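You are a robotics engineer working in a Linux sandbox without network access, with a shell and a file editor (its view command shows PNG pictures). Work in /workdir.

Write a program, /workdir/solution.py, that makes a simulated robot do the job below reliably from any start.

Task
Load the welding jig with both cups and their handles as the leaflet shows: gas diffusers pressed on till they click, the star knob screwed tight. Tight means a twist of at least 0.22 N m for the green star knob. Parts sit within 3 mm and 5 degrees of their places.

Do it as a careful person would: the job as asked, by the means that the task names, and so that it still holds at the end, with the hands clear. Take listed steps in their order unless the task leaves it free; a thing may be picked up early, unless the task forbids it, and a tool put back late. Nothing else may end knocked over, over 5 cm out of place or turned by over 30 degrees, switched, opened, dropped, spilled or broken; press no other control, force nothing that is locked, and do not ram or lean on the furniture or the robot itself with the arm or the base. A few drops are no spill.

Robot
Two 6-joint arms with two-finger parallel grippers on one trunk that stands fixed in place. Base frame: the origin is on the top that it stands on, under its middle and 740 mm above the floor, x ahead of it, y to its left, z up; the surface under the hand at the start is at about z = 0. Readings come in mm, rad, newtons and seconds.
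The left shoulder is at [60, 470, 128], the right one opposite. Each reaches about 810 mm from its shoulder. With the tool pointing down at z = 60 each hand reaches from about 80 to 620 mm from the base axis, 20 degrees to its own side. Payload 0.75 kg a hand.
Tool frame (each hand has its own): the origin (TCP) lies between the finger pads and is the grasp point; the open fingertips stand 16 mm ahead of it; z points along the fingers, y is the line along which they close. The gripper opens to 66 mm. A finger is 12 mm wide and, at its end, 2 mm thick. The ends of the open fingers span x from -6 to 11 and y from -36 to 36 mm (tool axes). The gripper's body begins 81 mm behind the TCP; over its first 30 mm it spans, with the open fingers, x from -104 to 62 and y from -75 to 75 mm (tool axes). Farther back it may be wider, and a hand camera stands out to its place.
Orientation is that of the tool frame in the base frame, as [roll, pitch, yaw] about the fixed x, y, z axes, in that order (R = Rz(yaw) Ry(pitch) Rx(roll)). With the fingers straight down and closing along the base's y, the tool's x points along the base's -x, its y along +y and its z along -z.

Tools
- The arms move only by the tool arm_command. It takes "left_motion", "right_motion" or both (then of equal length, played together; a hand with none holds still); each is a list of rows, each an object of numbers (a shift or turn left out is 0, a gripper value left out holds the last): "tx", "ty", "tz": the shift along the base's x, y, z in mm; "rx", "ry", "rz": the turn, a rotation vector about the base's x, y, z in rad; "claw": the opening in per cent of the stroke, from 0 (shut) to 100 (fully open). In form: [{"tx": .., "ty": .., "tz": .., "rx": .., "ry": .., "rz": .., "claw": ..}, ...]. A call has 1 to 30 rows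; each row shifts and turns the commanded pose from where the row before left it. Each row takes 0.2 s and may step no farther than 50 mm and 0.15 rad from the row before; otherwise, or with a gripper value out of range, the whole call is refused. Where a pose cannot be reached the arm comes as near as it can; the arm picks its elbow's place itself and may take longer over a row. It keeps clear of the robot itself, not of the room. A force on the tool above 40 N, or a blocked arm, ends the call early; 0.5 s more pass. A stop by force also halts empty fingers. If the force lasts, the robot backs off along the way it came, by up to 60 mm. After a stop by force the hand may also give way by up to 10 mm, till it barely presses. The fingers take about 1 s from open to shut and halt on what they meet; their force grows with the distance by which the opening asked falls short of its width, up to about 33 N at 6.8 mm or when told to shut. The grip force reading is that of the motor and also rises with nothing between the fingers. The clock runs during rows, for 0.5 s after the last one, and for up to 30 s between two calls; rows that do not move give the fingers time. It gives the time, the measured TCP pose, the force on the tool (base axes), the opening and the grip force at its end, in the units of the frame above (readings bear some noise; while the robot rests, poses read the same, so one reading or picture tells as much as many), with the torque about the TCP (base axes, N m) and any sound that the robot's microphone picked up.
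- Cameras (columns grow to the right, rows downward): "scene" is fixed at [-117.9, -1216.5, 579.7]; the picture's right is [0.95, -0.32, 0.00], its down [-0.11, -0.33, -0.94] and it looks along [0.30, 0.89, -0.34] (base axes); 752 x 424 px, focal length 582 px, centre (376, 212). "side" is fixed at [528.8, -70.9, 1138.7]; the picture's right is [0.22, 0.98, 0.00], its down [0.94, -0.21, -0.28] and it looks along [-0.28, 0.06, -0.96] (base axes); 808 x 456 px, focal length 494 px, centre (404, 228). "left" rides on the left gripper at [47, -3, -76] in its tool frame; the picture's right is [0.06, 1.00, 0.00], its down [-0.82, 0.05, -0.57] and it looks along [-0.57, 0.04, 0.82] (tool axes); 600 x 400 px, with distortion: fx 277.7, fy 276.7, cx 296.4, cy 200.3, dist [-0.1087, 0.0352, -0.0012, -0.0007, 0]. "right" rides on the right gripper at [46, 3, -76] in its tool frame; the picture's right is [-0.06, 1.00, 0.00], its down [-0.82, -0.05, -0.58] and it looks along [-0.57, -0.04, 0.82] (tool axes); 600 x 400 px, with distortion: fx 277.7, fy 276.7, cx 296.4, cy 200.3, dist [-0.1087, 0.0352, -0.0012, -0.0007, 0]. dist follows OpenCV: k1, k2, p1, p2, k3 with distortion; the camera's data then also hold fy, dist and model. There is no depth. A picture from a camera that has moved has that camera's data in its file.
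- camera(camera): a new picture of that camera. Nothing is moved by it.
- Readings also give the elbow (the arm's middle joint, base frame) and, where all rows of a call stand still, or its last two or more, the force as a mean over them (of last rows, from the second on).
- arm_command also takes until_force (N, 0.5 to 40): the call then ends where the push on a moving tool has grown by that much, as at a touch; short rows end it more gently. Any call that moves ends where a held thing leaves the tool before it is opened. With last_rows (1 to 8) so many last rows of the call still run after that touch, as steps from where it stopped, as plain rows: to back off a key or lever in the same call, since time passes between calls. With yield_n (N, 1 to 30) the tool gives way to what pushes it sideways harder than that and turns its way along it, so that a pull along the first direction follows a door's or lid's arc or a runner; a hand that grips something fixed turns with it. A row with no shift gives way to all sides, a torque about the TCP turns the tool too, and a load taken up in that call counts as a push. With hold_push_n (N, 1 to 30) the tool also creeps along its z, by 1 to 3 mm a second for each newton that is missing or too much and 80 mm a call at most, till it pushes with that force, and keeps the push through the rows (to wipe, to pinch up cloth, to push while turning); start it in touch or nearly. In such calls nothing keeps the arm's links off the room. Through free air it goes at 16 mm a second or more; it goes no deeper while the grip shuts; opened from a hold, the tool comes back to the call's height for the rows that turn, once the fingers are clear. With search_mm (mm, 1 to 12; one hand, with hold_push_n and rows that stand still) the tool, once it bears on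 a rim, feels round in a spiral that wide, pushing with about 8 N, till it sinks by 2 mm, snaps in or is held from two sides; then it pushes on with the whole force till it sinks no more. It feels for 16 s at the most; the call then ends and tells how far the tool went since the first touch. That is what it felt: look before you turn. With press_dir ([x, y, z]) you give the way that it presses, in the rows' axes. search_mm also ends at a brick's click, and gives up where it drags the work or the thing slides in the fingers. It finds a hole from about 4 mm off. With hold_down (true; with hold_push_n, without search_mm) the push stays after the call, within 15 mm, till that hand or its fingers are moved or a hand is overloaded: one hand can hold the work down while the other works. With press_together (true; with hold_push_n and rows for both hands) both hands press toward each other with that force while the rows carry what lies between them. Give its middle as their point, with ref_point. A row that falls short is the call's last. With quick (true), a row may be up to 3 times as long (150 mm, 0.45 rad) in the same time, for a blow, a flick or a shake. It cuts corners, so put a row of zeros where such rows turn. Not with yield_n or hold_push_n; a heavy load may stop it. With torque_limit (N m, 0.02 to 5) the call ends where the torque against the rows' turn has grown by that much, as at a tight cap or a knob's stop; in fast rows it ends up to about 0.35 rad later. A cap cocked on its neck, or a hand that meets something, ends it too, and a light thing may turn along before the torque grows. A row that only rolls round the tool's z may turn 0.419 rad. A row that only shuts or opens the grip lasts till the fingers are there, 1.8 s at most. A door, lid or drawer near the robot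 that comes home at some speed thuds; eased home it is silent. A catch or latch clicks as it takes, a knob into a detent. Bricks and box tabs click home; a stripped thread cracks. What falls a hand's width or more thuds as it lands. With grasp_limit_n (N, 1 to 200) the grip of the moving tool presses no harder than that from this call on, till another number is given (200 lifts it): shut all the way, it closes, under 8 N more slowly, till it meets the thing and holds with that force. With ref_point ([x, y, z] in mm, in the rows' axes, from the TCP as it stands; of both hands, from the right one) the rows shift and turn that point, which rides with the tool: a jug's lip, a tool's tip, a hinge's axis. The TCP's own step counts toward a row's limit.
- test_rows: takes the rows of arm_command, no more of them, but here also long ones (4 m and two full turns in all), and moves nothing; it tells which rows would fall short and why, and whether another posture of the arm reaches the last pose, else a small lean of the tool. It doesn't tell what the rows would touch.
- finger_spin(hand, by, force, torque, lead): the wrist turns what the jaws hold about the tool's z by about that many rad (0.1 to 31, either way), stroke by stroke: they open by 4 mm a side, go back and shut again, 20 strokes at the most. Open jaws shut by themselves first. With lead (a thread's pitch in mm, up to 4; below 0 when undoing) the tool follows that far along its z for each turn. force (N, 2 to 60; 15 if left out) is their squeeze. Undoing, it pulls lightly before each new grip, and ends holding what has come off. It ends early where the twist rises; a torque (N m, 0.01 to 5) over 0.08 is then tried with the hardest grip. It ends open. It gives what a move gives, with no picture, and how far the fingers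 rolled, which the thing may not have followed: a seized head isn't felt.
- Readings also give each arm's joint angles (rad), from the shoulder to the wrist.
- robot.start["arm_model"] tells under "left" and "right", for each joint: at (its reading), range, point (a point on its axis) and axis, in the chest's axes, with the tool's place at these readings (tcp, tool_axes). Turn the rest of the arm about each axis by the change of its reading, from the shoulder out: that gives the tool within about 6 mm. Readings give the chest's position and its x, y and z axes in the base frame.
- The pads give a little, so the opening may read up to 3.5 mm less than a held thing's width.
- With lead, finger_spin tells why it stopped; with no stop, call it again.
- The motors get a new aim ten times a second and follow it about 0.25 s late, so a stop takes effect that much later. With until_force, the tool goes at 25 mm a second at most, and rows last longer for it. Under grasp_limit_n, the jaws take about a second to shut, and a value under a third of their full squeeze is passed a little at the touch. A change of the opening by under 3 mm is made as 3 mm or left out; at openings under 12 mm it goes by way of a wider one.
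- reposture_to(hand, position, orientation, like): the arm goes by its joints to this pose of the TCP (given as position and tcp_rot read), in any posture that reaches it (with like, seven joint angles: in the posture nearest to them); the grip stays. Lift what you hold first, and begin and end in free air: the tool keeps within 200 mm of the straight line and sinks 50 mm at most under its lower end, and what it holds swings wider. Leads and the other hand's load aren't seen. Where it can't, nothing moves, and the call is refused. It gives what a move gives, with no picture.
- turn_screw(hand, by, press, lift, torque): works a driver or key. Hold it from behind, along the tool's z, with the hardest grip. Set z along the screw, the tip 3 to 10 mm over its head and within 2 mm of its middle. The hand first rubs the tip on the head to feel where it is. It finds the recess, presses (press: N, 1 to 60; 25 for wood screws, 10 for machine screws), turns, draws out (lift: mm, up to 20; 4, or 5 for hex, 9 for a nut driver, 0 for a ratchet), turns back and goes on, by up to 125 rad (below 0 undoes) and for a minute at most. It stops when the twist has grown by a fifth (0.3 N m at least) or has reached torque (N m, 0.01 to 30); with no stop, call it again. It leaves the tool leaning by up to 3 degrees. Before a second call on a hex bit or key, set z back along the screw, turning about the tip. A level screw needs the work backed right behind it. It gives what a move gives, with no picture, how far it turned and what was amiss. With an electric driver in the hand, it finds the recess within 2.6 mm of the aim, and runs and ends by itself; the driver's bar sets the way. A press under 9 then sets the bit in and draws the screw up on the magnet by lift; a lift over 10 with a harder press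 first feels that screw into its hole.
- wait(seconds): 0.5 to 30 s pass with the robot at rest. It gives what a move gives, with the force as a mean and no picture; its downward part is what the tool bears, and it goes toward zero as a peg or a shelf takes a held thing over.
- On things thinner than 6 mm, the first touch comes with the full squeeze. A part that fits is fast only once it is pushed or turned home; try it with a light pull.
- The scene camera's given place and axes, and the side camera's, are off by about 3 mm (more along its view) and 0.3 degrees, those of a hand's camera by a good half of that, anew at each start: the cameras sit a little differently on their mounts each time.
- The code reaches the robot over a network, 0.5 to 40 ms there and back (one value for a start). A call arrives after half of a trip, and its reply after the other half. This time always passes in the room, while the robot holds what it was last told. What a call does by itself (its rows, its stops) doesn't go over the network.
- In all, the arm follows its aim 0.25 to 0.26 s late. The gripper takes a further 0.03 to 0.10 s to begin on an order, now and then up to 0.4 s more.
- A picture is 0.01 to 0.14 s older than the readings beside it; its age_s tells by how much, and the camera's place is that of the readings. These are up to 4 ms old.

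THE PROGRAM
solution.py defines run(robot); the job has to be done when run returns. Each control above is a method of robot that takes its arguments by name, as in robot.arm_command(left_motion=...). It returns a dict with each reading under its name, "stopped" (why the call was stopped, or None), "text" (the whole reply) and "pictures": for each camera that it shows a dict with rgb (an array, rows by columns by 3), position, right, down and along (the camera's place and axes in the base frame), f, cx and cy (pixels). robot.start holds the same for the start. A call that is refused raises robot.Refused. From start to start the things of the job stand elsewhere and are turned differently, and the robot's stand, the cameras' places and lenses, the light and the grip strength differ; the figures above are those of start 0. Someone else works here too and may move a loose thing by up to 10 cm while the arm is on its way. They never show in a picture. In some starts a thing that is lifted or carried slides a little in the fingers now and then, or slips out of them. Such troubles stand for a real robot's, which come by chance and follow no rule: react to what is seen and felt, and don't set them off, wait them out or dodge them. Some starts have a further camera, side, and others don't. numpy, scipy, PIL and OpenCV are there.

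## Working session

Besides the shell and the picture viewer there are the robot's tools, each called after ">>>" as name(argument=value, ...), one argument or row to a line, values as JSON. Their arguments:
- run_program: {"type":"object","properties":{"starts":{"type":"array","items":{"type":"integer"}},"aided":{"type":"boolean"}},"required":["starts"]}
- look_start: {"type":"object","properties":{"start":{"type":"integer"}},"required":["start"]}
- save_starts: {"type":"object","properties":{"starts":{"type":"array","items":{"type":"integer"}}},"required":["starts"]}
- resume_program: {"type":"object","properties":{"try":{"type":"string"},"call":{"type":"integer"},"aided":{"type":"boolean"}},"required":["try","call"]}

Start 0 reads:
clock: 0.0
left_position: [262.7, 121.1, 315.5]
left_tcp_rot: [3.129, -0.007, 3.136]
left_ft_force: [-0.4, 0.1, 0.3]
left_torque: [0.01, 0.0, -0.04]
left_finger_gap: 66.0
left_gripper_force: 0.0
left_joint angles: [1.045, 0.232, 0.0, 0.969, 0.0, 1.957, 1.04]
left_elbow: [123.8, 360.1, 406.0]
right_position: [265.0, -114.3, 290.3]
right_tcp_rot: [-3.129, -0.007, -3.136]
right_ft_force: [0.1, 0.3, -0.7]
right_torque: [-0.04, -0.01, 0.0]
right_finger_gap: 66.0
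right_gripper_force: 0.0
right_joint angles: [1.047, 0.225, 0.0, 1.065, 0.0, 1.866, 1.042]
right_elbow: [123.1, -362.2, 407.0]
chest position: [-0.1, -0.0, 128.2]
chest axes: [[1.0, 0.0, 0.0], [0.0, 1.0, 0.0], [0.0, 0.0, 1.0]]
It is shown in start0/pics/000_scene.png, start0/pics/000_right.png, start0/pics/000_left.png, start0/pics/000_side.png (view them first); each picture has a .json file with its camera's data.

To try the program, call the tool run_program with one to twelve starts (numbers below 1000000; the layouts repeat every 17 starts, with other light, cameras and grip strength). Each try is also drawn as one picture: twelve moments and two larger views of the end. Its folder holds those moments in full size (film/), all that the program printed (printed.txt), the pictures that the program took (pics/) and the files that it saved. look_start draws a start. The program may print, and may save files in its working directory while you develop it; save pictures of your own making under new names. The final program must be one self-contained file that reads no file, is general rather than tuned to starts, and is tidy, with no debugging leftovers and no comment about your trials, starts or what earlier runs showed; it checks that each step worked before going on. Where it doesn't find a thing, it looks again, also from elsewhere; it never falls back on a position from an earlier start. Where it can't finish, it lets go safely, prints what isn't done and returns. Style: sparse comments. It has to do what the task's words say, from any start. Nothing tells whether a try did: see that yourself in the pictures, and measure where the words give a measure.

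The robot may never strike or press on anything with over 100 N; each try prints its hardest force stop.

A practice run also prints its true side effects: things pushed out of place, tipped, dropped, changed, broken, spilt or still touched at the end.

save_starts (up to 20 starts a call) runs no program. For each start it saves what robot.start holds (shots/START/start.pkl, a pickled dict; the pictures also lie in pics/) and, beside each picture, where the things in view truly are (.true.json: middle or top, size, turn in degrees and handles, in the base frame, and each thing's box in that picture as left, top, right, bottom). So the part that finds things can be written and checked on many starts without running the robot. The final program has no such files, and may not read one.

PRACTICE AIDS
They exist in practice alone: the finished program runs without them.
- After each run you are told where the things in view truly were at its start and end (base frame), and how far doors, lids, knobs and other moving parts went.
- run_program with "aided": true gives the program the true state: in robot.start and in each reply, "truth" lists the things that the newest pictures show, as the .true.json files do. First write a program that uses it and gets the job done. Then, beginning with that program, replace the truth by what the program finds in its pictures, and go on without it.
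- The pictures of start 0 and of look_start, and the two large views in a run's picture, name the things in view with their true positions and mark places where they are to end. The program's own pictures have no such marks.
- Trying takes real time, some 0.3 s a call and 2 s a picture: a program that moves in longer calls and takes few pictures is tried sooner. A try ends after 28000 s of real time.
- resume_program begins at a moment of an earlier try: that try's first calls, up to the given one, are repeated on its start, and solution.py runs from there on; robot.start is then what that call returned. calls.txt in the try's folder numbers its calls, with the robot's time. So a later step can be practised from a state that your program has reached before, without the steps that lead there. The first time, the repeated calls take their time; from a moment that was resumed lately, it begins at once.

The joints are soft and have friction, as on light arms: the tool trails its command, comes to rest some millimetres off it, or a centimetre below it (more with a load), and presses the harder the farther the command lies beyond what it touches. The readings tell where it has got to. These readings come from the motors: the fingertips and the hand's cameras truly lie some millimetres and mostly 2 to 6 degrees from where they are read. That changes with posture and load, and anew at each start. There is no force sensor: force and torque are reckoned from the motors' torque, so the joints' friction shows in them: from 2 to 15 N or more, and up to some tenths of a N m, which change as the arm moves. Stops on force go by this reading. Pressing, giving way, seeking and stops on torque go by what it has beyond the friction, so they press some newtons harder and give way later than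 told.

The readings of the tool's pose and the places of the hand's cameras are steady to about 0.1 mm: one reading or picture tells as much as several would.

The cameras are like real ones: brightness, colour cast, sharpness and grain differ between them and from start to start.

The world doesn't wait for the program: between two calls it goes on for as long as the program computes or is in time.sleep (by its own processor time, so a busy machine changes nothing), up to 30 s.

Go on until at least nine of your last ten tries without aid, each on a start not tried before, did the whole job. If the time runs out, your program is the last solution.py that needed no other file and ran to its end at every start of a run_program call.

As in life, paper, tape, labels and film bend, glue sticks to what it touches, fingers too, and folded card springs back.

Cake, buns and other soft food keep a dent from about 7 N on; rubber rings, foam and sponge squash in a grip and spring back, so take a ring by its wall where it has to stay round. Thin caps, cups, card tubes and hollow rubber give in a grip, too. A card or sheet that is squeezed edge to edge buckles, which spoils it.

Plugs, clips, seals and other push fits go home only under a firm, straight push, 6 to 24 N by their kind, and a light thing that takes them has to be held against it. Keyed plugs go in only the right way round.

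```bash
cd /workdir; ls -laR . | head -50; for f in start0/pics/*.json; do echo $f; cat $f; echo; done; nproc; free -g; python3 -c "import cv2, scipy, numpy; print(cv2.__version__, scipy.__version__, numpy.__version__)"; pip list 2>/dev/null
```

```text
.:
total 16
drwxr-xr-x  4 agent agent 4096 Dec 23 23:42 .
drwxr-xr-x 22 root  root  4096 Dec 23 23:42 ..
drwxr-xr-x  2 agent agent 4096 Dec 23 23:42 pics
drwxr-xr-x  3 agent agent 4096 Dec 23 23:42 start0

./pics:
total 8
drwxr-xr-x 2 agent agent 4096 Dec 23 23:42 .
drwxr-xr-x 4 agent agent 4096 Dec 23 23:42 ..

./start0:
total 12
drwxr-xr-x 3 agent agent 4096 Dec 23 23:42 .
drwxr-xr-x 4 agent agent 4096 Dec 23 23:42 ..
drwxr-xr-x 2 agent agent 4096 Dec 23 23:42 pics

./start0/pics:
total 1764
drwxr-xr-x 2 agent agent   4096 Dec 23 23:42 .
drwxr-xr-x 3 agent agent   4096 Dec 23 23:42 ..
-rw-r--r-- 1 agent agent    274 Jan  1  1970 000_left.json
-rw-r--r-- 1 agent agent 380930 Jan  1  1970 000_left.png
-rw-r--r-- 1 agent agent    276 Jan  1  1970 000_right.json
-rw-r--r-- 1 agent agent 287494 Jan  1  1970 000_right.png
-rw-r--r-- 1 agent agent    196 Jan  1  1970 000_scene.json
-rw-r--r-- 1 agent agent 507169 Jan  1  1970 000_scene.png
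-rw-r--r-- 1 agent agent    195 Jan  1  1970 000_side.json
-rw-r--r-- 1 agent agent 594674 Jan  1  1970 000_side.png
start0/pics/000_left.json
{"position": [215.8, 116.8, 393.3], "right": [-0.0566, 0.9983, 0.0119], "down": [0.8209, 0.0398, 0.5697], "along": [0.5683, 0.042, -0.8218], "f": 277.7, "cx": 296.4, "cy": 200.3, "fy": 276.7, "dist": [-0.1087, 0.0352, -0.0012, -0.0007, 0], "model": "radial", "age_s": 0.102}
start0/pics/000_right.json
{"position": [218.6, -111.3, 366.5], "right": [0.0536, 0.9985, -0.015], "down": [0.8206, -0.0354, 0.5704], "along": [0.569, -0.0429, -0.8213], "f": 277.7, "cx": 296.4, "cy": 200.3, "fy": 276.7, "dist": [-0.1087, 0.0352, -0.0012, -0.0007, 0], "model": "radial", "age_s": 0.081}
start0/pics/000_scene.json
{"position": [-117.9, -1216.5, 579.7], "right": [0.9476, -0.3193, 0.0], "down": [-0.11, -0.3265, -0.9388], "along": [0.2998, 0.8896, -0.3446], "f": 582.5, "cx": 376.0, "cy": 212.0, "age_s": 0.099}
start0/pics/000_side.json
{"position": [528.8, -70.9, 1138.7], "right": [0.2209, 0.9753, 0.0], "down": [0.9356, -0.2119, -0.2824], "along": [-0.2754, 0.0624, -0.9593], "f": 494.3, "cx": 404.0, "cy": 228.0, "age_s": 0.099}
2
               total        used        free      shared  buff/cache   available
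Mem:               3           0           3           0           0           3
Swap:              0           0           0
4.12.0 1.16.1 2.3.5
```

View /workdir/start0/pics/000_scene.png

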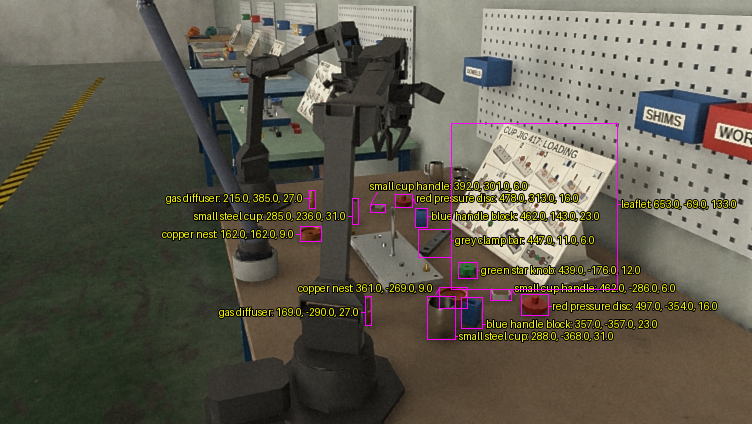

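View /workdir/start0/pics/000_side.png

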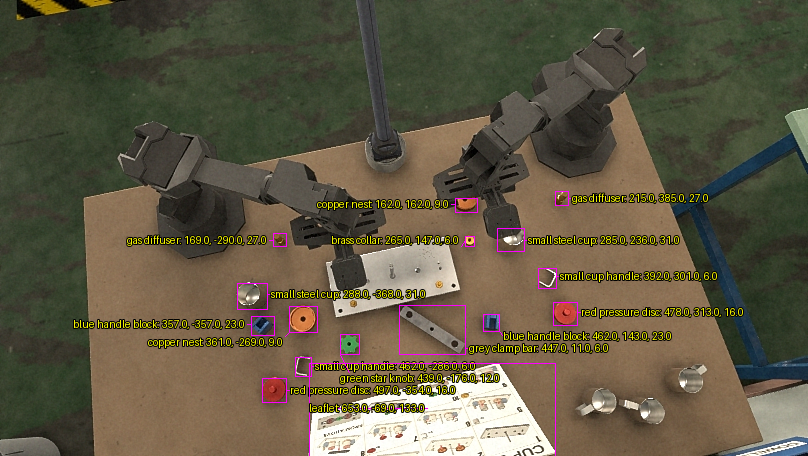

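View /workdir/start0/pics/000_left.png

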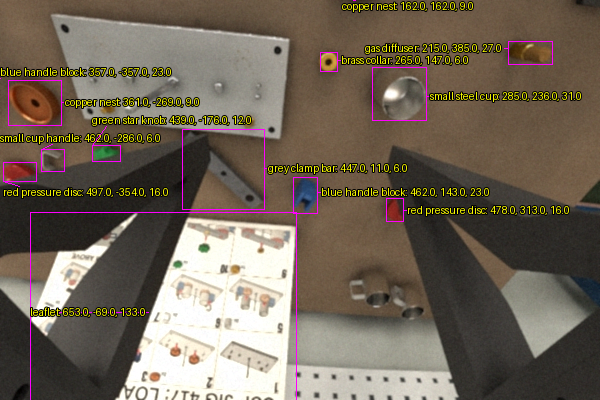

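View /workdir/start0/pics/000_right.png

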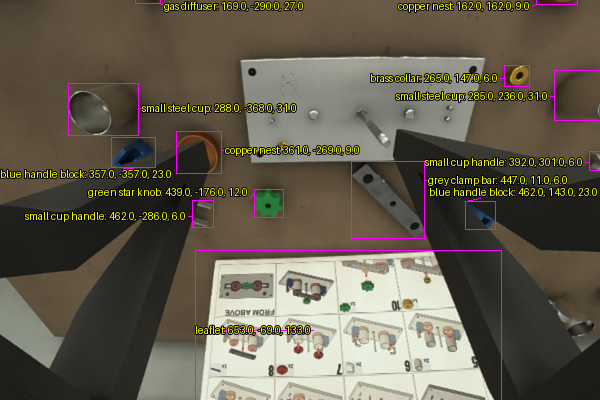

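>>> save_starts(
  starts=[0,1,2,3,4,5,6,7,8,9,10,11,12,13,14,15,16],
)

```text
shots/0: start.pkl, pics/000_scene.true.json, pics/000_right.true.json, pics/000_left.true.json, pics/000_side.true.json
shots/1: start.pkl, pics/000_scene.true.json, pics/000_right.true.json, pics/000_left.true.json, pics/000_side.true.json
shots/2: start.pkl, pics/000_scene.true.json, pics/000_right.true.json, pics/000_left.true.json, pics/000_side.true.json
shots/3: start.pkl, pics/000_scene.true.json, pics/000_right.true.json, pics/000_left.true.json, pics/000_side.true.json
shots/4: start.pkl, pics/000_scene.true.json, pics/000_right.true.json, pics/000_left.true.json, pics/000_side.true.json
shots/5: start.pkl, pics/000_scene.true.json, pics/000_right.true.json, pics/000_left.true.json, pics/000_side.true.json
shots/6: start.pkl, pics/000_scene.true.json, pics/000_right.true.json, pics/000_left.true.json, pics/000_side.true.json
shots/7: start.pkl, pics/000_scene.true.json, pics/000_right.true.json, pics/000_left.true.json, pics/000_side.true.json
shots/8: start.pkl, pics/000_scene.true.json, pics/000_right.true.json, pics/000_left.true.json, pics/000_side.true.json
shots/9: start.pkl, pics/000_scene.true.json, pics/000_right.true.json, pics/000_left.true.json, pics/000_side.true.json
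shots/10: start.pkl, pics/000_scene.true.json, pics/000_right.true.json, pics/000_left.true.json, pics/000_side.true.json
shots/11: start.pkl, pics/000_scene.true.json, pics/000_right.true.json, pics/000_left.true.json, pics/000_side.true.json
shots/12: start.pkl, pics/000_scene.true.json, pics/000_right.true.json, pics/000_left.true.json, pics/000_side.true.json
shots/13: start.pkl, pics/000_scene.true.json, pics/000_right.true.json, pics/000_left.true.json, pics/000_side.true.json
shots/14: start.pkl, pics/000_scene.true.json, pics/000_right.true.json, pics/000_left.true.json, pics/000_side.true.json
shots/15: start.pkl, pics/000_scene.true.json, pics/000_right.true.json, pics/000_left.true.json, pics/000_side.true.json
shots/16: start.pkl, pics/000_scene.true.json, pics/000_right.true.json, pics/000_left.true.json, pics/000_side.true.json
```

```bash
cd /workdir; ls -R shots/0; cat shots/0/pics/000_side.true.json; echo; python3 -c "
import pickle
d=pickle.load(open('shots/0/start.pkl','rb'))
for k,v in d.items():
    if k=='pictures':
        for c,p in v.items(): print(c,{a:(b.shape if hasattr(b,'shape') else b) for a,b in p.items()})
    else: print(k,v)
"
```

```text
shots/0:
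pics
start.pkl

shots/0/pics:
000_left.json
000_left.png
000_left.true.json
000_right.json
000_right.png
000_right.true.json
000_scene.json
000_scene.png
000_scene.true.json
000_side.json
000_side.png
000_side.true.json
{"time_s": 0.0, "things": [{"name": "copper nest", "centre": [162.0, 162.0, 9.0], "size": [58.0, 58.0, 18.0], "yaw": 32.0, "tilt": 0, "foot_top_z": [0.0, 18.0], "box": [455, 198, 477, 212]}, {"name": "blue handle block", "centre": [462.0, 143.0, 23.0], "size": [30.0, 26.0, 45.0], "yaw": 159.0, "tilt": 0, "foot_top_z": [0.0, 45.0], "box": [483, 314, 499, 331]}, {"name": "small steel cup", "centre": [285.0, 236.0, 31.0], "size": [50.0, 50.0, 62.0], "yaw": 16.0, "tilt": 0, "foot_top_z": [0.0, 62.0], "box": [497, 228, 524, 251]}, {"name": "small cup handle", "centre": [392.0, 301.0, 6.0], "size": [27.0, 12.0, 38.0], "yaw": 47.0, "tilt": 90, "foot_top_z": [0.0, 12.0], "box": [538, 268, 556, 288]}, {"name": "red pressure disc", "centre": [478.0, 313.0, 16.0], "size": [50.0, 50.0, 32.0], "yaw": -73.0, "tilt": 0, "foot_top_z": [0.0, 32.0], "box": [553, 302, 577, 325]}, {"name": "copper nest", "centre": [361.0, -269.0, 9.0], "size": [58.0, 58.0, 18.0], "yaw": 174.0, "tilt": 0, "foot_top_z": [0.0, 18.0], "box": [289, 306, 317, 332]}, {"name": "blue handle block", "centre": [357.0, -357.0, 23.0], "size": [30.0, 26.0, 45.0], "yaw": -50.0, "tilt": 0, "foot_top_z": [0.0, 45.0], "box": [251, 316, 274, 335]}, {"name": "small steel cup", "centre": [288.0, -368.0, 31.0], "size": [50.0, 50.0, 62.0], "yaw": 104.0, "tilt": 0, "foot_top_z": [0.0, 62.0], "box": [237, 283, 267, 309]}, {"name": "small cup handle", "centre": [462.0, -286.0, 6.0], "size": [27.0, 12.0, 38.0], "yaw": -111.0, "tilt": 90, "foot_top_z": [0.0, 12.0], "box": [295, 357, 311, 376]}, {"name": "red pressure disc",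 "centre": [497.0, -354.0, 16.0], "size": [50.0, 50.0, 32.0], "yaw": 99.0, "tilt": 0, "foot_top_z": [0.0, 32.0], "box": [262, 378, 286, 402]}, {"name": "grey clamp bar", "centre": [447.0, 11.0, 6.0], "size": [160.0, 26.0, 12.0], "yaw": -135.0, "tilt": 0, "foot_top_z": [0.0, 12.0], "box": [399, 305, 465, 354]}, {"name": "brass collar", "centre": [265.0, 147.0, 6.0], "size": [22.0, 22.0, 12.0], "yaw": -109.0, "tilt": 0, "foot_top_z": [0.0, 12.0], "box": [465, 236, 474, 246]}, {"name": "gas diffuser", "centre": [215.0, 385.0, 27.0], "size": [18.0, 18.0, 53.0], "yaw": -49.0, "tilt": 0, "foot_top_z": [0.0, 53.0], "box": [555, 191, 568, 205]}, {"name": "gas diffuser", "centre": [169.0, -290.0, 27.0], "size": [18.0, 18.0, 53.0], "yaw": -10.0, "tilt": 0, "foot_top_z": [0.0, 53.0], "box": [273, 233, 286, 246]}, {"name": "green star knob", "centre": [439.0, -176.0, 12.0], "size": [40.0, 39.0, 24.0], "yaw": 177.0, "tilt": 0, "foot_top_z": [0.0, 24.0], "box": [340, 334, 359, 354]}, {"name": "leaflet", "centre": [653.0, -69.0, 133.0], "size": [420.0, 193.0, 265.0], "yaw": -88.0, "tilt": 0, "foot_top_z": [0.0, 265.0], "box": [309, 363, 555, 456]}]}
stopped None
text clock: 0.0
left_position: [262.7, 121.1, 315.5]
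left_tcp_rot: [3.129, -0.007, 3.136]
left_ft_force: [-0.4, 0.1, 0.3]
left_torque: [0.01, 0.0, -0.04]
left_finger_gap: 66.0
left_gripper_force: 0.0
left_joint angles: [1.045, 0.232, 0.0, 0.969, 0.0, 1.957, 1.04]
left_elbow: [123.8, 360.1, 406.0]
right_position: [265.0, -114.3, 290.3]
right_tcp_rot: [-3.129, -0.007, -3.136]
right_ft_force: [0.1, 0.3, -0.7]
right_torque: [-0.04, -0.01, 0.0]
right_finger_gap: 66.0
right_gripper_force: 0.0
right_joint angles: [1.047, 0.225, 0.0, 1.065, 0.0, 1.866, 1.042]
right_elbow: [123.1, -362.2, 407.0]
chest position: [-0.1, -0.0, 128.2]
chest axes: [[1.0, 0.0, 0.0], [0.0, 1.0, 0.0], [0.0, 0.0, 1.0]]
clock 0.0
left_position [262.7, 121.1, 315.5]
left_tcp_rot [3.129, -0.007, 3.136]
left_ft_force [-0.4, 0.1, 0.3]
left_torque [0.01, 0.0, -0.04]
left_finger_gap 66.0
left_gripper_force 0.0
left_joint angles [1.045, 0.232, 0.0, 0.969, 0.0, 1.957, 1.04]
left_elbow [123.8, 360.1, 406.0]
right_position [265.0, -114.3, 290.3]
right_tcp_rot [-3.129, -0.007, -3.136]
right_ft_force [0.1, 0.3, -0.7]
right_torque [-0.04, -0.01, 0.0]
right_finger_gap 66.0
right_gripper_force 0.0
right_joint angles [1.047, 0.225, 0.0, 1.065, 0.0, 1.866, 1.042]
right_elbow [123.1, -362.2, 407.0]
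chest position [-0.1, -0.0, 128.2]
chest axes [[1.0, 0.0, 0.0], [0.0, 1.0, 0.0], [0.0, 0.0, 1.0]]
scene {'position': (3,), 'right': (3,), 'down': (3,), 'along': (3,), 'f': 582.5, 'cx': 376.0, 'cy': 212.0, 'age_s': 0.099, 'rgb': (424, 752, 3)}
right {'position': (3,), 'right': (3,), 'down': (3,), 'along': (3,), 'f': 277.7, 'cx': 296.4, 'cy': 200.3, 'fy': 276.7, 'dist': (5,), 'model': 'radial', 'age_s': 0.081, 'rgb': (400, 600, 3)}
left {'position': (3,), 'right': (3,), 'down': (3,), 'along': (3,), 'f': 277.7, 'cx': 296.4, 'cy': 200.3, 'fy': 276.7, 'dist': (5,), 'model': 'radial', 'age_s': 0.102, 'rgb': (400, 600, 3)}
side {'position': (3,), 'right': (3,), 'down': (3,), 'along': (3,), 'f': 494.3, 'cx': 404.0, 'cy': 228.0, 'age_s': 0.099, 'rgb': (456, 808, 3)}
arm_model {'left': {'at': [1.04493, 0.23178, 0.0, 0.96796, 0.00035, 1.95721, 1.03969], 'range': [[-3.05433, 3.05433], [-1.81514, 1.22173], [0.0, 0.0], [0.03491, 3.10669], [-3.05433, 3.05433], [-1.8326, 2.19911], [-3.05433, 3.05433]], 'point': [[60.0, 470.0, -48.0], [60.0, 470.0, 0.0], [60.0, 470.0, 0.0], [123.7, 360.3, 278.3], [217.3, 199.1, 350.8], [264.1, 118.5, 387.1], [263.2, 119.8, 282.4]], 'axis': [[0.0, 0.0, -1.0], [0.8648, 0.502, 0.0], [0.0, 0.0, 0.0], [0.8648, 0.502, 0.0], [-0.4679, 0.806, -0.3626], [0.8649, 0.5019, -0.0003], [0.0079, -0.0131, 0.9999]], 'slides': [False, False, False, False, False, False, False], 'tcp': [262.6, 121.1, 187.4], 'tool_axes': [[-1.0, 0.0045, 0.0072], [0.0046, 0.9999, 0.013], [-0.0071, 0.0131, -0.9999]]}, 'right': {'at': [1.04807, 0.22567, 0.0, 1.06552, -0.00035, 1.86523, 1.04249], 'range': [[-3.05433, 3.05433], [-1.81514, 1.22173], [0.0, 0.0], [0.03491, 3.10669], [-3.05433, 3.05433], [-1.8326, 2.19911], [-3.05433, 3.05433]], 'point': [[60.0, -470.0, -48.0], [60.0, -470.0, 0.0], [60.0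, -470.0, 0.0], [122.5, -361.5, 279.1], [218.5, -195.0, 334.3], [266.5, -111.7, 361.9], [265.7, -113.1, 257.2]], 'axis': [[0.0, 0.0, 1.0], [-0.8664, 0.4993, 0.0], [0.0, 0.0, 0.0], [-0.8664, 0.4993, 0.0], [0.4799, 0.8328, 0.276], [-0.8664, 0.4994, -0.0003], [-0.0071, -0.0129, -0.9999]], 'slides': [False, False, False, False, False, False, False], 'tcp': [265.1, -114.3, 162.2], 'tool_axes': [[-1.0, -0.0046, 0.0064], [-0.0047, 0.9999, -0.0129], [-0.0063, -0.0129, -0.9999]]}}
```

```bash
cd /workdir; mkdir -p dev; cat > dev/sheet.py <<'E'
import cv2,sys,numpy as np
def sheet(files,out,cols=2,scale=1.0):
    ims=[cv2.imread(f) if isinstance(f,str) else f for f in files]
    ims=[cv2.resize(i,None,fx=scale,fy=scale,interpolation=cv2.INTER_AREA if scale<1 else cv2.INTER_CUBIC) for i in ims]
    h=max(i.shape[0] for i in ims); w=max(i.shape[1] for i in ims)
    rows=(len(ims)+cols-1)//cols
    S=np.zeros((rows*h,cols*w,3),np.uint8)
    for k,i in enumerate(ims):
        S[(k//cols)*h:(k//cols)*h+i.shape[0],(k%cols)*w:(k%cols)*w+i.shape[1]]=i
    cv2.imwrite(out,S)
if __name__=='__main__':
    sheet(sys.argv[4:],sys.argv[1],int(sys.argv[2]),float(sys.argv[3]))
E
python3 dev/sheet.py /tmp/a.png 2 1 shots/{1,2,3,4,5,6}/pics/000_side.png
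python3 dev/sheet.py /tmp/b.png 2 1 shots/{1,2,3,4,5,6}/pics/000_scene.png
python3 - <<'E'
import json,glob
for s in range(17):
    T={}
    for c in ['side','scene','left','right']:
        for t in json.load(open(f'shots/{s}/pics/000_{c}.true.json'))['things']:
            T[(t['name'],tuple(t['centre']))]=t
    print(s)
    for k in sorted(T): 
        t=T[k]; print('   ',t['name'],t['centre'],t['size'],t['yaw'],t['tilt'],{a:b for a,b in t.items() if a not in('name','centre','size','yaw','tilt','box','foot_top_z')} or '')
E
```

```text
0
    blue handle block [357.0, -357.0, 23.0] [30.0, 26.0, 45.0] -50.0 0 
    blue handle block [462.0, 143.0, 23.0] [30.0, 26.0, 45.0] 159.0 0 
    brass collar [265.0, 147.0, 6.0] [22.0, 22.0, 12.0] -109.0 0 
    copper nest [162.0, 162.0, 9.0] [58.0, 58.0, 18.0] 32.0 0 
    copper nest [361.0, -269.0, 9.0] [58.0, 58.0, 18.0] 174.0 0 
    gas diffuser [169.0, -290.0, 27.0] [18.0, 18.0, 53.0] -10.0 0 
    gas diffuser [215.0, 385.0, 27.0] [18.0, 18.0, 53.0] -49.0 0 
    green star knob [439.0, -176.0, 12.0] [40.0, 39.0, 24.0] 177.0 0 
    grey clamp bar [447.0, 11.0, 6.0] [160.0, 26.0, 12.0] -135.0 0 
    leaflet [653.0, -69.0, 133.0] [420.0, 193.0, 265.0] -88.0 0 
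    red pressure disc [478.0, 313.0, 16.0] [50.0, 50.0, 32.0] -73.0 0 
    red pressure disc [497.0, -354.0, 16.0] [50.0, 50.0, 32.0] 99.0 0 
    small cup handle [392.0, 301.0, 6.0] [27.0, 12.0, 38.0] 47.0 90 
    small cup handle [462.0, -286.0, 6.0] [27.0, 12.0, 38.0] -111.0 90 
    small steel cup [285.0, 236.0, 31.0] [50.0, 50.0, 62.0] 16.0 0 
    small steel cup [288.0, -368.0, 31.0] [50.0, 50.0, 62.0] 104.0 0 
1
    blue handle block [432.0, -183.0, 23.0] [30.0, 26.0, 45.0] 11.0 0 
    blue handle block [466.0, 53.0, 23.0] [30.0, 26.0, 45.0] 176.0 0 
    brass collar [265.0, 215.0, 6.0] [22.0, 22.0, 12.0] -30.0 0 
    copper nest [459.0, -107.0, 9.0] [58.0, 58.0, 18.0] 170.0 0 
    copper nest [494.0, -577.0, 9.0] [58.0, 58.0, 18.0] -57.0 0 
    espresso mug [665.0, 473.0, 31.0] [77.0, 50.0, 62.0] 110.0 0 
    gas diffuser [280.0, 93.0, 27.0] [18.0, 18.0, 53.0] 0.0 0 
    gas diffuser [411.0, -473.0, 27.0] [18.0, 18.0, 53.0] 173.0 0 
    green star knob [231.0, -426.0, 12.0] [40.0, 39.0, 24.0] 100.0 0 
    grey clamp bar [186.0, -318.0, 6.0] [160.0, 26.0, 12.0] -144.0 0 
    red pressure disc [356.0, 177.0, 16.0] [50.0, 50.0, 32.0] 76.0 0 
    red pressure disc [495.0, -453.0, 16.0] [50.0, 50.0, 32.0] -77.0 0 
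    small cup handle [326.0, 258.0, 6.0] [27.0, 12.0, 38.0] 52.0 90 
    small cup handle [409.0, -328.0, 6.0] [27.0, 12.0, 38.0] -123.0 90 
    small steel cup [440.0, 259.0, 31.0] [50.0, 50.0, 62.0] 15.0 0 
    small steel cup [568.0, -371.0, 31.0] [50.0, 50.0, 62.0] 14.0 0 
2
    blue handle block [84.0, 336.0, 23.0] [30.0, 26.0, 45.0] 50.0 0 
    blue handle block [401.0, 12.0, 23.0] [30.0, 26.0, 45.0] -25.0 0 
    brass collar [90.0, 7.0, 6.0] [22.0, 22.0, 12.0] -107.0 0 
    copper nest [29.0, -327.0, 9.0] [58.0, 58.0, 18.0] 87.0 0 
    copper nest [57.0, 179.0, 9.0] [58.0, 58.0, 18.0] 48.0 0 
    gas diffuser [250.0, -194.0, 27.0] [18.0, 18.0, 53.0] -76.0 0 
    gas diffuser [376.0, 230.0, 27.0] [18.0, 18.0, 53.0] 136.0 0 
    green star knob [393.0, -110.0, 12.0] [40.0, 39.0, 24.0] 101.0 0 
    grey clamp bar [165.0, -244.0, 6.0] [160.0, 26.0, 12.0] -112.0 0 
    leaflet [549.0, 81.0, 133.0] [420.0, 193.0, 265.0] -93.0 0 
    red pressure disc [264.0, -391.0, 16.0] [50.0, 50.0, 32.0] -27.0 0 
    red pressure disc [373.0, 395.0, 16.0] [50.0, 50.0, 32.0] -9.0 0 
    small cup handle [306.0, 184.0, 6.0] [27.0, 12.0, 38.0] 52.0 90 
    small cup handle [337.0, -317.0, 6.0] [27.0, 12.0, 38.0] -99.0 90 
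    small steel cup [204.0, 275.0, 31.0] [50.0, 50.0, 62.0] -83.0 0 
    small steel cup [493.0, -369.0, 31.0] [50.0, 50.0, 62.0] -87.0 0 
3
    blue handle block [321.0, -193.0, 23.0] [30.0, 26.0, 45.0] 142.0 0 
    blue handle block [385.0, 162.0, 23.0] [30.0, 26.0, 45.0] -170.0 0 
    brass collar [369.0, 365.0, 6.0] [22.0, 22.0, 12.0] -97.0 0 
    copper nest [377.0, 42.0, 9.0] [58.0, 58.0, 18.0] 74.0 0 
    copper nest [487.0, 350.0, 9.0] [58.0, 58.0, 18.0] 32.0 0 
    gas diffuser [424.0, -223.0, 27.0] [18.0, 18.0, 53.0] -46.0 0 
    gas diffuser [451.0, 95.0, 27.0] [18.0, 18.0, 53.0] 95.0 0 
    green star knob [495.0, -336.0, 12.0] [40.0, 39.0, 24.0] 46.0 0 
    grey clamp bar [113.0, 223.0, 6.0] [160.0, 26.0, 12.0] 63.0 0 
    leaflet [619.0, -19.0, 133.0] [420.0, 193.0, 265.0] -81.0 0 
    red pressure disc [210.0, 246.0, 16.0] [50.0, 50.0, 32.0] 68.0 0 
    red pressure disc [257.0, -400.0, 16.0] [50.0, 50.0, 32.0] -100.0 0 
    small cup handle [300.0, 195.0, 6.0] [27.0, 12.0, 38.0] 91.0 90 
    small cup handle [364.0, -318.0, 6.0] [27.0, 12.0, 38.0] -80.0 90 
    small steel cup [266.0, -272.0, 31.0] [50.0, 50.0, 62.0] 168.0 0 
    small steel cup [407.0, 504.0, 31.0] [50.0, 50.0, 62.0] 118.0 0 
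4
    blue handle block [267.0, -364.0, 23.0] [30.0, 26.0, 45.0] -1.0 0 
    blue handle block [431.0, -71.0, 23.0] [30.0, 26.0, 45.0] -46.0 0 
    brass collar [438.0, 227.0, 6.0] [22.0, 22.0, 12.0] -148.0 0 
    copper nest [202.0, 460.0, 9.0] [58.0, 58.0, 18.0] -9.0 0 
    copper nest [261.0, -222.0, 9.0] [58.0, 58.0, 18.0] 78.0 0 
    gas diffuser [112.0, 194.0, 27.0] [18.0, 18.0, 53.0] -149.0 0 
    gas diffuser [185.0, -186.0, 27.0] [18.0, 18.0, 53.0] 93.0 0 
    green star knob [91.0, -278.0, 12.0] [40.0, 39.0, 24.0] -149.0 0 
    grey clamp bar [405.0, 50.0, 6.0] [160.0, 26.0, 12.0] -88.0 0 
    leaflet [612.0, 62.0, 133.0] [420.0, 193.0, 265.0] -91.0 0 
    red pressure disc [412.0, -158.0, 16.0] [50.0, 50.0, 32.0] -82.0 0 
    red pressure disc [466.0, 166.0, 16.0] [50.0, 50.0, 32.0] 4.0 0 
    small cup handle [305.0, 360.0, 6.0] [27.0, 12.0, 38.0] 115.0 90 
    small cup handle [342.0, -169.0, 6.0] [27.0, 12.0, 38.0] -103.0 90 
    small steel cup [122.0, -175.0, 31.0] [50.0, 50.0, 62.0] 49.0 0 
    small steel cup [287.0, 284.0, 31.0] [50.0, 50.0, 62.0] -149.0 0 
5
    blue handle block [411.0, -188.0, 23.0] [30.0, 26.0, 45.0] 24.0 0 
    blue handle block [443.0, -100.0, 23.0] [30.0, 26.0, 45.0] 147.0 0 
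    brass collar [261.0, 347.0, 6.0] [22.0, 22.0, 12.0] 132.0 0 
    copper nest [342.0, -483.0, 9.0] [58.0, 58.0, 18.0] -148.0 0 
    copper nest [477.0, 283.0, 9.0] [58.0, 58.0, 18.0] -141.0 0 
    gas diffuser [363.0, 74.0, 27.0] [18.0, 18.0, 53.0] 172.0 0 
    gas diffuser [420.0, -316.0, 27.0] [18.0, 18.0, 53.0] -45.0 0 
    green star knob [418.0, 105.0, 12.0] [40.0, 39.0, 24.0] -113.0 0 
    grey clamp bar [385.0, -55.0, 6.0] [160.0, 26.0, 12.0] -85.0 0 
    leaflet [617.0, -61.0, 133.0] [420.0, 193.0, 265.0] -81.0 0 
    red pressure disc [81.0, 101.0, 16.0] [50.0, 50.0, 32.0] 10.0 0 
    red pressure disc [518.0, -472.0, 16.0] [50.0, 50.0, 32.0] -46.0 0 
    small cup handle [295.0, 145.0, 6.0] [27.0, 12.0, 38.0] 96.0 90 
    small cup handle [412.0, -402.0, 6.0] [27.0, 12.0, 38.0] -92.0 90 
    small steel cup [287.0, 222.0, 31.0] [50.0, 50.0, 62.0] 171.0 0 
    small steel cup [317.0, -312.0, 31.0] [50.0, 50.0, 62.0] -178.0 0 
6
    blue handle block [183.0, 223.0, 23.0] [30.0, 26.0, 45.0] 53.0 0 
    blue handle block [310.0, -533.0, 23.0] [30.0, 26.0, 45.0] -35.0 0 
    brass collar [311.0, 293.0, 6.0] [22.0, 22.0, 12.0] -64.0 0 
    copper nest [323.0, 148.0, 9.0] [58.0, 58.0, 18.0] -46.0 0 
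    copper nest [440.0, -179.0, 9.0] [58.0, 58.0, 18.0] -76.0 0 
    gas diffuser [421.0, 125.0, 27.0] [18.0, 18.0, 53.0] -106.0 0 
    gas diffuser [439.0, -307.0, 27.0] [18.0, 18.0, 53.0] -46.0 0 
    green star knob [307.0, -359.0, 12.0] [40.0, 39.0, 24.0] -147.0 0 
    grey clamp bar [390.0, -35.0, 6.0] [160.0, 26.0, 12.0] 48.0 0 
    leaflet [620.0, -37.0, 133.0] [420.0, 193.0, 265.0] -93.0 0 
    red pressure disc [146.0, -209.0, 16.0] [50.0, 50.0, 32.0] 94.0 0 
    red pressure disc [463.0, 332.0, 16.0] [50.0, 50.0, 32.0] 72.0 0 
    small cup handle [387.0, -308.0, 6.0] [27.0, 12.0, 38.0] -122.0 90 
    small cup handle [447.0, 254.0, 6.0] [27.0, 12.0, 38.0] 109.0 90 
    small steel cup [126.0, -317.0, 31.0] [50.0, 50.0, 62.0] 62.0 0 
    small steel cup [225.0, 444.0, 31.0] [50.0, 50.0, 62.0] 36.0 0 
7
    blue handle block [366.0, 147.0, 23.0] [30.0, 26.0, 45.0] -55.0 0 
    blue handle block [572.0, -389.0, 23.0] [30.0, 26.0, 45.0] 161.0 0 
    brass collar [293.0, 231.0, 6.0] [22.0, 22.0, 12.0] -27.0 0 
    copper nest [285.0, 424.0, 9.0] [58.0, 58.0, 18.0] 45.0 0 
    copper nest [321.0, -286.0, 9.0] [58.0, 58.0, 18.0] -161.0 0 
    gas diffuser [115.0, 2.0, 27.0] [18.0, 18.0, 53.0] -15.0 0 
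    gas diffuser [131.0, -192.0, 27.0] [18.0, 18.0, 53.0] -82.0 0 
    green star knob [558.0, -445.0, 12.0] [40.0, 39.0, 24.0] -2.0 0 
    grey clamp bar [480.0, -21.0, 6.0] [160.0, 26.0, 12.0] -81.0 0 
    red pressure disc [170.0, -308.0, 16.0] [50.0, 50.0, 32.0] 11.0 0 
    red pressure disc [560.0, 240.0, 16.0] [50.0, 50.0, 32.0] -5.0 0 
    small cup handle [423.0, -316.0, 6.0] [27.0, 12.0, 38.0] -92.0 90 
    small cup handle [481.0, 157.0, 6.0] [27.0, 12.0, 38.0] 82.0 90 
    small steel cup [197.0, -447.0, 31.0] [50.0, 50.0, 62.0] 96.0 0 
    small steel cup [358.0, 292.0, 31.0] [50.0, 50.0, 62.0] -64.0 0 
8
    blue handle block [361.0, 267.0, 23.0] [30.0, 26.0, 45.0] -60.0 0 
    blue handle block [445.0, -44.0, 23.0] [30.0, 26.0, 45.0] 178.0 0 
    brass collar [477.0, 232.0, 6.0] [22.0, 22.0, 12.0] -142.0 0 
    copper nest [127.0, 217.0, 9.0] [58.0, 58.0, 18.0] 57.0 0 
    copper nest [150.0, -289.0, 9.0] [58.0, 58.0, 18.0] 86.0 0 
    gas diffuser [386.0, 393.0, 27.0] [18.0, 18.0, 53.0] -11.0 0 
    gas diffuser [503.0, -283.0, 27.0] [18.0, 18.0, 53.0] 129.0 0 
    green star knob [315.0, -154.0, 12.0] [40.0, 39.0, 24.0] -22.0 0 
    grey clamp bar [448.0, 94.0, 6.0] [160.0, 26.0, 12.0] -74.0 0 
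    leaflet [626.0, 28.0, 133.0] [420.0, 193.0, 265.0] -95.0 0 
    red pressure disc [317.0, -403.0, 16.0] [50.0, 50.0, 32.0] -40.0 0 
    red pressure disc [346.0, 516.0, 16.0] [50.0, 50.0, 32.0] 34.0 0 
    small cup handle [414.0, -131.0, 6.0] [27.0, 12.0, 38.0] -72.0 90 
    small cup handle [423.0, 293.0, 6.0] [27.0, 12.0, 38.0] 91.0 90 
    small steel cup [168.0, -59.0, 31.0] [50.0, 50.0, 62.0] 85.0 0 
    small steel cup [562.0, 345.0, 31.0] [50.0, 50.0, 62.0] -37.0 0 
9
    blue handle block [186.0, -261.0, 23.0] [30.0, 26.0, 45.0] 114.0 0 
    blue handle block [501.0, 63.0, 23.0] [30.0, 26.0, 45.0] -153.0 0 
    brass collar [303.0, 308.0, 6.0] [22.0, 22.0, 12.0] 36.0 0 
    copper nest [383.0, 147.0, 9.0] [58.0, 58.0, 18.0] -51.0 0 
    copper nest [546.0, -316.0, 9.0] [58.0, 58.0, 18.0] -23.0 0 
    gas diffuser [334.0, 434.0, 27.0] [18.0, 18.0, 53.0] -72.0 0 
    gas diffuser [347.0, -263.0, 27.0] [18.0, 18.0, 53.0] -105.0 0 
    green star knob [563.0, -407.0, 12.0] [40.0, 39.0, 24.0] -45.0 0 
    grey clamp bar [455.0, -78.0, 6.0] [160.0, 26.0, 12.0] 101.0 0 
    leaflet [653.0, -33.0, 133.0] [420.0, 193.0, 265.0] -93.0 0 
    red pressure disc [258.0, -466.0, 16.0] [50.0, 50.0, 32.0] -40.0 0 
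    red pressure disc [495.0, 353.0, 16.0] [50.0, 50.0, 32.0] -107.0 0 
    small cup handle [306.0, 257.0, 6.0] [27.0, 12.0, 38.0] 90.0 90 
    small cup handle [349.0, -316.0, 6.0] [27.0, 12.0, 38.0] -110.0 90 
    small steel cup [342.0, -552.0, 31.0] [50.0, 50.0, 62.0] 167.0 0 
    small steel cup [552.0, 235.0, 31.0] [50.0, 50.0, 62.0] -158.0 0 
10
    blue handle block [357.0, -491.0, 23.0] [30.0, 26.0, 45.0] 76.0 0 
    blue handle block [471.0, -150.0, 23.0] [30.0, 26.0, 45.0] 124.0 0 
    brass collar [426.0, -280.0, 6.0] [22.0, 22.0, 12.0] 63.0 0 
    copper nest [133.0, 238.0, 9.0] [58.0, 58.0, 18.0] -98.0 0 
    copper nest [209.0, -499.0, 9.0] [58.0, 58.0, 18.0] -144.0 0 
    gas diffuser [316.0, 125.0, 27.0] [18.0, 18.0, 53.0] 61.0 0 
    gas diffuser [327.0, -308.0, 27.0] [18.0, 18.0, 53.0] 20.0 0 
    green star knob [426.0, -480.0, 12.0] [40.0, 39.0, 24.0] 173.0 0 
    grey clamp bar [415.0, -75.0, 6.0] [160.0, 26.0, 12.0] -84.0 0 
    leaflet [653.0, -69.0, 133.0] [420.0, 193.0, 265.0] -93.0 0 
    red pressure disc [129.0, -259.0, 16.0] [50.0, 50.0, 32.0] -46.0 0 
    red pressure disc [482.0, 16.0, 16.0] [50.0, 50.0, 32.0] 83.0 0 
    small cup handle [355.0, -376.0, 6.0] [27.0, 12.0, 38.0] -110.0 90 
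    small cup handle [452.0, 162.0, 6.0] [27.0, 12.0, 38.0] 78.0 90 
    small steel cup [185.0, 79.0, 31.0] [50.0, 50.0, 62.0] -61.0 0 
    small steel cup [252.0, -371.0, 31.0] [50.0, 50.0, 62.0] 100.0 0 
11
    blue handle block [337.0, -307.0, 23.0] [30.0, 26.0, 45.0] -19.0 0 
    blue handle block [430.0, 62.0, 23.0] [30.0, 26.0, 45.0] -119.0 0 
    brass collar [360.0, 50.0, 6.0] [22.0, 22.0, 12.0] -32.0 0 
    copper nest [197.0, 379.0, 9.0] [58.0, 58.0, 18.0] 58.0 0 
    copper nest [425.0, -223.0, 9.0] [58.0, 58.0, 18.0] 99.0 0 
    gas diffuser [234.0, -548.0, 27.0] [18.0, 18.0, 53.0] -122.0 0 
    gas diffuser [355.0, 140.0, 27.0] [18.0, 18.0, 53.0] 48.0 0 
    green star knob [391.0, -455.0, 12.0] [40.0, 39.0, 24.0] -178.0 0 
    grey clamp bar [399.0, -55.0, 6.0] [160.0, 26.0, 12.0] -125.0 0 
    leaflet [591.0, -78.0, 133.0] [420.0, 193.0, 265.0] -91.0 0 
    red pressure disc [274.0, 111.0, 16.0] [50.0, 50.0, 32.0] -40.0 0 
    red pressure disc [507.0, -343.0, 16.0] [50.0, 50.0, 32.0] 0.0 0 
    small cup handle [246.0, -372.0, 6.0] [27.0, 12.0, 38.0] -76.0 90 
    small cup handle [329.0, 223.0, 6.0] [27.0, 12.0, 38.0] 77.0 90 
    small steel cup [170.0, 121.0, 31.0] [50.0, 50.0, 62.0] 62.0 0 
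    small steel cup [201.0, -473.0, 31.0] [50.0, 50.0, 62.0] 53.0 0 
12
    blue handle block [259.0, -362.0, 23.0] [30.0, 26.0, 45.0] -59.0 0 
    blue handle block [333.0, 316.0, 23.0] [30.0, 26.0, 45.0] 121.0 0 
    brass collar [102.0, 57.0, 6.0] [22.0, 22.0, 12.0] 144.0 0 
    copper nest [305.0, 166.0, 9.0] [58.0, 58.0, 18.0] 31.0 0 
    copper nest [464.0, -365.0, 9.0] [58.0, 58.0, 18.0] -45.0 0 
    gas diffuser [393.0, -401.0, 27.0] [18.0, 18.0, 53.0] 164.0 0 
    gas diffuser [614.0, 226.0, 27.0] [18.0, 18.0, 53.0] -74.0 0 
    green star knob [257.0, -287.0, 12.0] [40.0, 39.0, 24.0] 124.0 0 
    grey clamp bar [411.0, -137.0, 6.0] [160.0, 26.0, 12.0] -115.0 0 
    red pressure disc [105.0, -218.0, 16.0] [50.0, 50.0, 32.0] 169.0 0 
    red pressure disc [178.0, 390.0, 16.0] [50.0, 50.0, 32.0] 112.0 0 
    small cup handle [345.0, -366.0, 6.0] [27.0, 12.0, 38.0] -83.0 90 
    small cup handle [504.0, 188.0, 6.0] [27.0, 12.0, 38.0] 114.0 90 
    small steel cup [188.0, 262.0, 31.0] [50.0, 50.0, 62.0] 125.0 0 
    small steel cup [198.0, -487.0, 31.0] [50.0, 50.0, 62.0] -30.0 0 
13
    blue handle block [225.0, -524.0, 23.0] [30.0, 26.0, 45.0] 86.0 0 
    blue handle block [520.0, 169.0, 23.0] [30.0, 26.0, 45.0] 179.0 0 
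    brass collar [436.0, 36.0, 6.0] [22.0, 22.0, 12.0] 40.0 0 
    copper nest [367.0, 250.0, 9.0] [58.0, 58.0, 18.0] -49.0 0 
    copper nest [423.0, -198.0, 9.0] [58.0, 58.0, 18.0] -75.0 0 
    gas diffuser [116.0, 257.0, 27.0] [18.0, 18.0, 53.0] 80.0 0 
    gas diffuser [209.0, -609.0, 27.0] [18.0, 18.0, 53.0] -45.0 0 
    green star knob [508.0, -410.0, 12.0] [40.0, 39.0, 24.0] 51.0 0 
    grey clamp bar [489.0, 48.0, 6.0] [160.0, 26.0, 12.0] -91.0 0 
    leaflet [650.0, -245.0, 133.0] [420.0, 193.0, 265.0] -90.0 0 
    red pressure disc [202.0, 133.0, 16.0] [50.0, 50.0, 32.0] -75.0 0 
    red pressure disc [390.0, -517.0, 16.0] [50.0, 50.0, 32.0] -14.0 0 
    small cup handle [330.0, 173.0, 6.0] [27.0, 12.0, 38.0] 72.0 90 
    small cup handle [405.0, -411.0, 6.0] [27.0, 12.0, 38.0] -91.0 90 
    small steel cup [321.0, 93.0, 31.0] [50.0, 50.0, 62.0] -24.0 0 
    small steel cup [427.0, -326.0, 31.0] [50.0, 50.0, 62.0] 175.0 0 
14
    blue handle block [105.0, -353.0, 23.0] [30.0, 26.0, 45.0] 92.0 0 
    blue handle block [307.0, 446.0, 23.0] [30.0, 26.0, 45.0] -67.0 0 
    brass collar [97.0, 116.0, 6.0] [22.0, 22.0, 12.0] 30.0 0 
    copper nest [146.0, -179.0, 9.0] [58.0, 58.0, 18.0] -171.0 0 
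    copper nest [201.0, 298.0, 9.0] [58.0, 58.0, 18.0] -13.0 0 
    gas diffuser [210.0, 466.0, 27.0] [18.0, 18.0, 53.0] -78.0 0 
    gas diffuser [450.0, -378.0, 27.0] [18.0, 18.0, 53.0] -65.0 0 
    green star knob [352.0, -89.0, 12.0] [40.0, 39.0, 24.0] 160.0 0 
    grey clamp bar [360.0, 120.0, 6.0] [160.0, 26.0, 12.0] -100.0 0 
    red pressure disc [226.0, 398.0, 16.0] [50.0, 50.0, 32.0] -146.0 0 
    red pressure disc [254.0, -198.0, 16.0] [50.0, 50.0, 32.0] -43.0 0 
    small cup handle [270.0, -290.0, 6.0] [27.0, 12.0, 38.0] -99.0 90 
    small cup handle [307.0, 348.0, 6.0] [27.0, 12.0, 38.0] 59.0 90 
    small steel cup [403.0, -228.0, 31.0] [50.0, 50.0, 62.0] 20.0 0 
    small steel cup [403.0, 341.0, 31.0] [50.0, 50.0, 62.0] -99.0 0 
15
    blue handle block [217.0, -278.0, 23.0] [30.0, 26.0, 45.0] -169.0 0 
    blue handle block [330.0, 323.0, 23.0] [30.0, 26.0, 45.0] -122.0 0 
    brass collar [365.0, 78.0, 6.0] [22.0, 22.0, 12.0] -38.0 0 
    copper nest [108.0, -257.0, 9.0] [58.0, 58.0, 18.0] -106.0 0 
    copper nest [533.0, 388.0, 9.0] [58.0, 58.0, 18.0] -44.0 0 
    gas diffuser [171.0, 361.0, 27.0] [18.0, 18.0, 53.0] 109.0 0 
    gas diffuser [173.0, -57.0, 27.0] [18.0, 18.0, 53.0] -46.0 0 
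    green star knob [491.0, -210.0, 12.0] [40.0, 39.0, 24.0] 12.0 0 
    grey clamp bar [364.0, -64.0, 6.0] [160.0, 26.0, 12.0] -97.0 0 
    leaflet [574.0, 75.0, 133.0] [420.0, 193.0, 265.0] -90.0 0 
    red pressure disc [79.0, 277.0, 16.0] [50.0, 50.0, 32.0] 167.0 0 
    red pressure disc [520.0, -307.0, 16.0] [50.0, 50.0, 32.0] 133.0 0 
    small cup handle [354.0, -179.0, 6.0] [27.0, 12.0, 38.0] -106.0 90 
    small cup handle [390.0, 317.0, 6.0] [27.0, 12.0, 38.0] 65.0 90 
    small steel cup [95.0, -127.0, 31.0] [50.0, 50.0, 62.0] 80.0 0 
    small steel cup [212.0, 574.0, 31.0] [50.0, 50.0, 62.0] 117.0 0 
16
    blue handle block [18.0, 206.0, 23.0] [30.0, 26.0, 45.0] -138.0 0 
    blue handle block [355.0, -353.0, 23.0] [30.0, 26.0, 45.0] -113.0 0 
    brass collar [367.0, 206.0, 6.0] [22.0, 22.0, 12.0] -176.0 0 
    copper nest [153.0, -139.0, 9.0] [58.0, 58.0, 18.0] -58.0 0 
    copper nest [234.0, 257.0, 9.0] [58.0, 58.0, 18.0] 7.0 0 
    gas diffuser [190.0, 386.0, 27.0] [18.0, 18.0, 53.0] -26.0 0 
    gas diffuser [373.0, -100.0, 27.0] [18.0, 18.0, 53.0] 48.0 0 
    green star knob [321.0, -56.0, 12.0] [40.0, 39.0, 24.0] -11.0 0 
    grey clamp bar [341.0, 71.0, 6.0] [160.0, 26.0, 12.0] 135.0 0 
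    leaflet [550.0, -66.0, 133.0] [420.0, 193.0, 265.0] -81.0 0 
    red pressure disc [271.0, 454.0, 16.0] [50.0, 50.0, 32.0] 75.0 0 
    red pressure disc [490.0, -365.0, 16.0] [50.0, 50.0, 32.0] -106.0 0 
    small cup handle [308.0, -188.0, 6.0] [27.0, 12.0, 38.0] -136.0 90 
    small cup handle [311.0, 251.0, 6.0] [27.0, 12.0, 38.0] 104.0 90 
    small steel cup [29.0, -248.0, 31.0] [50.0, 50.0, 62.0] 173.0 0 
    small steel cup [137.0, 250.0, 31.0] [50.0, 50.0, 62.0] -88.0 0 
```

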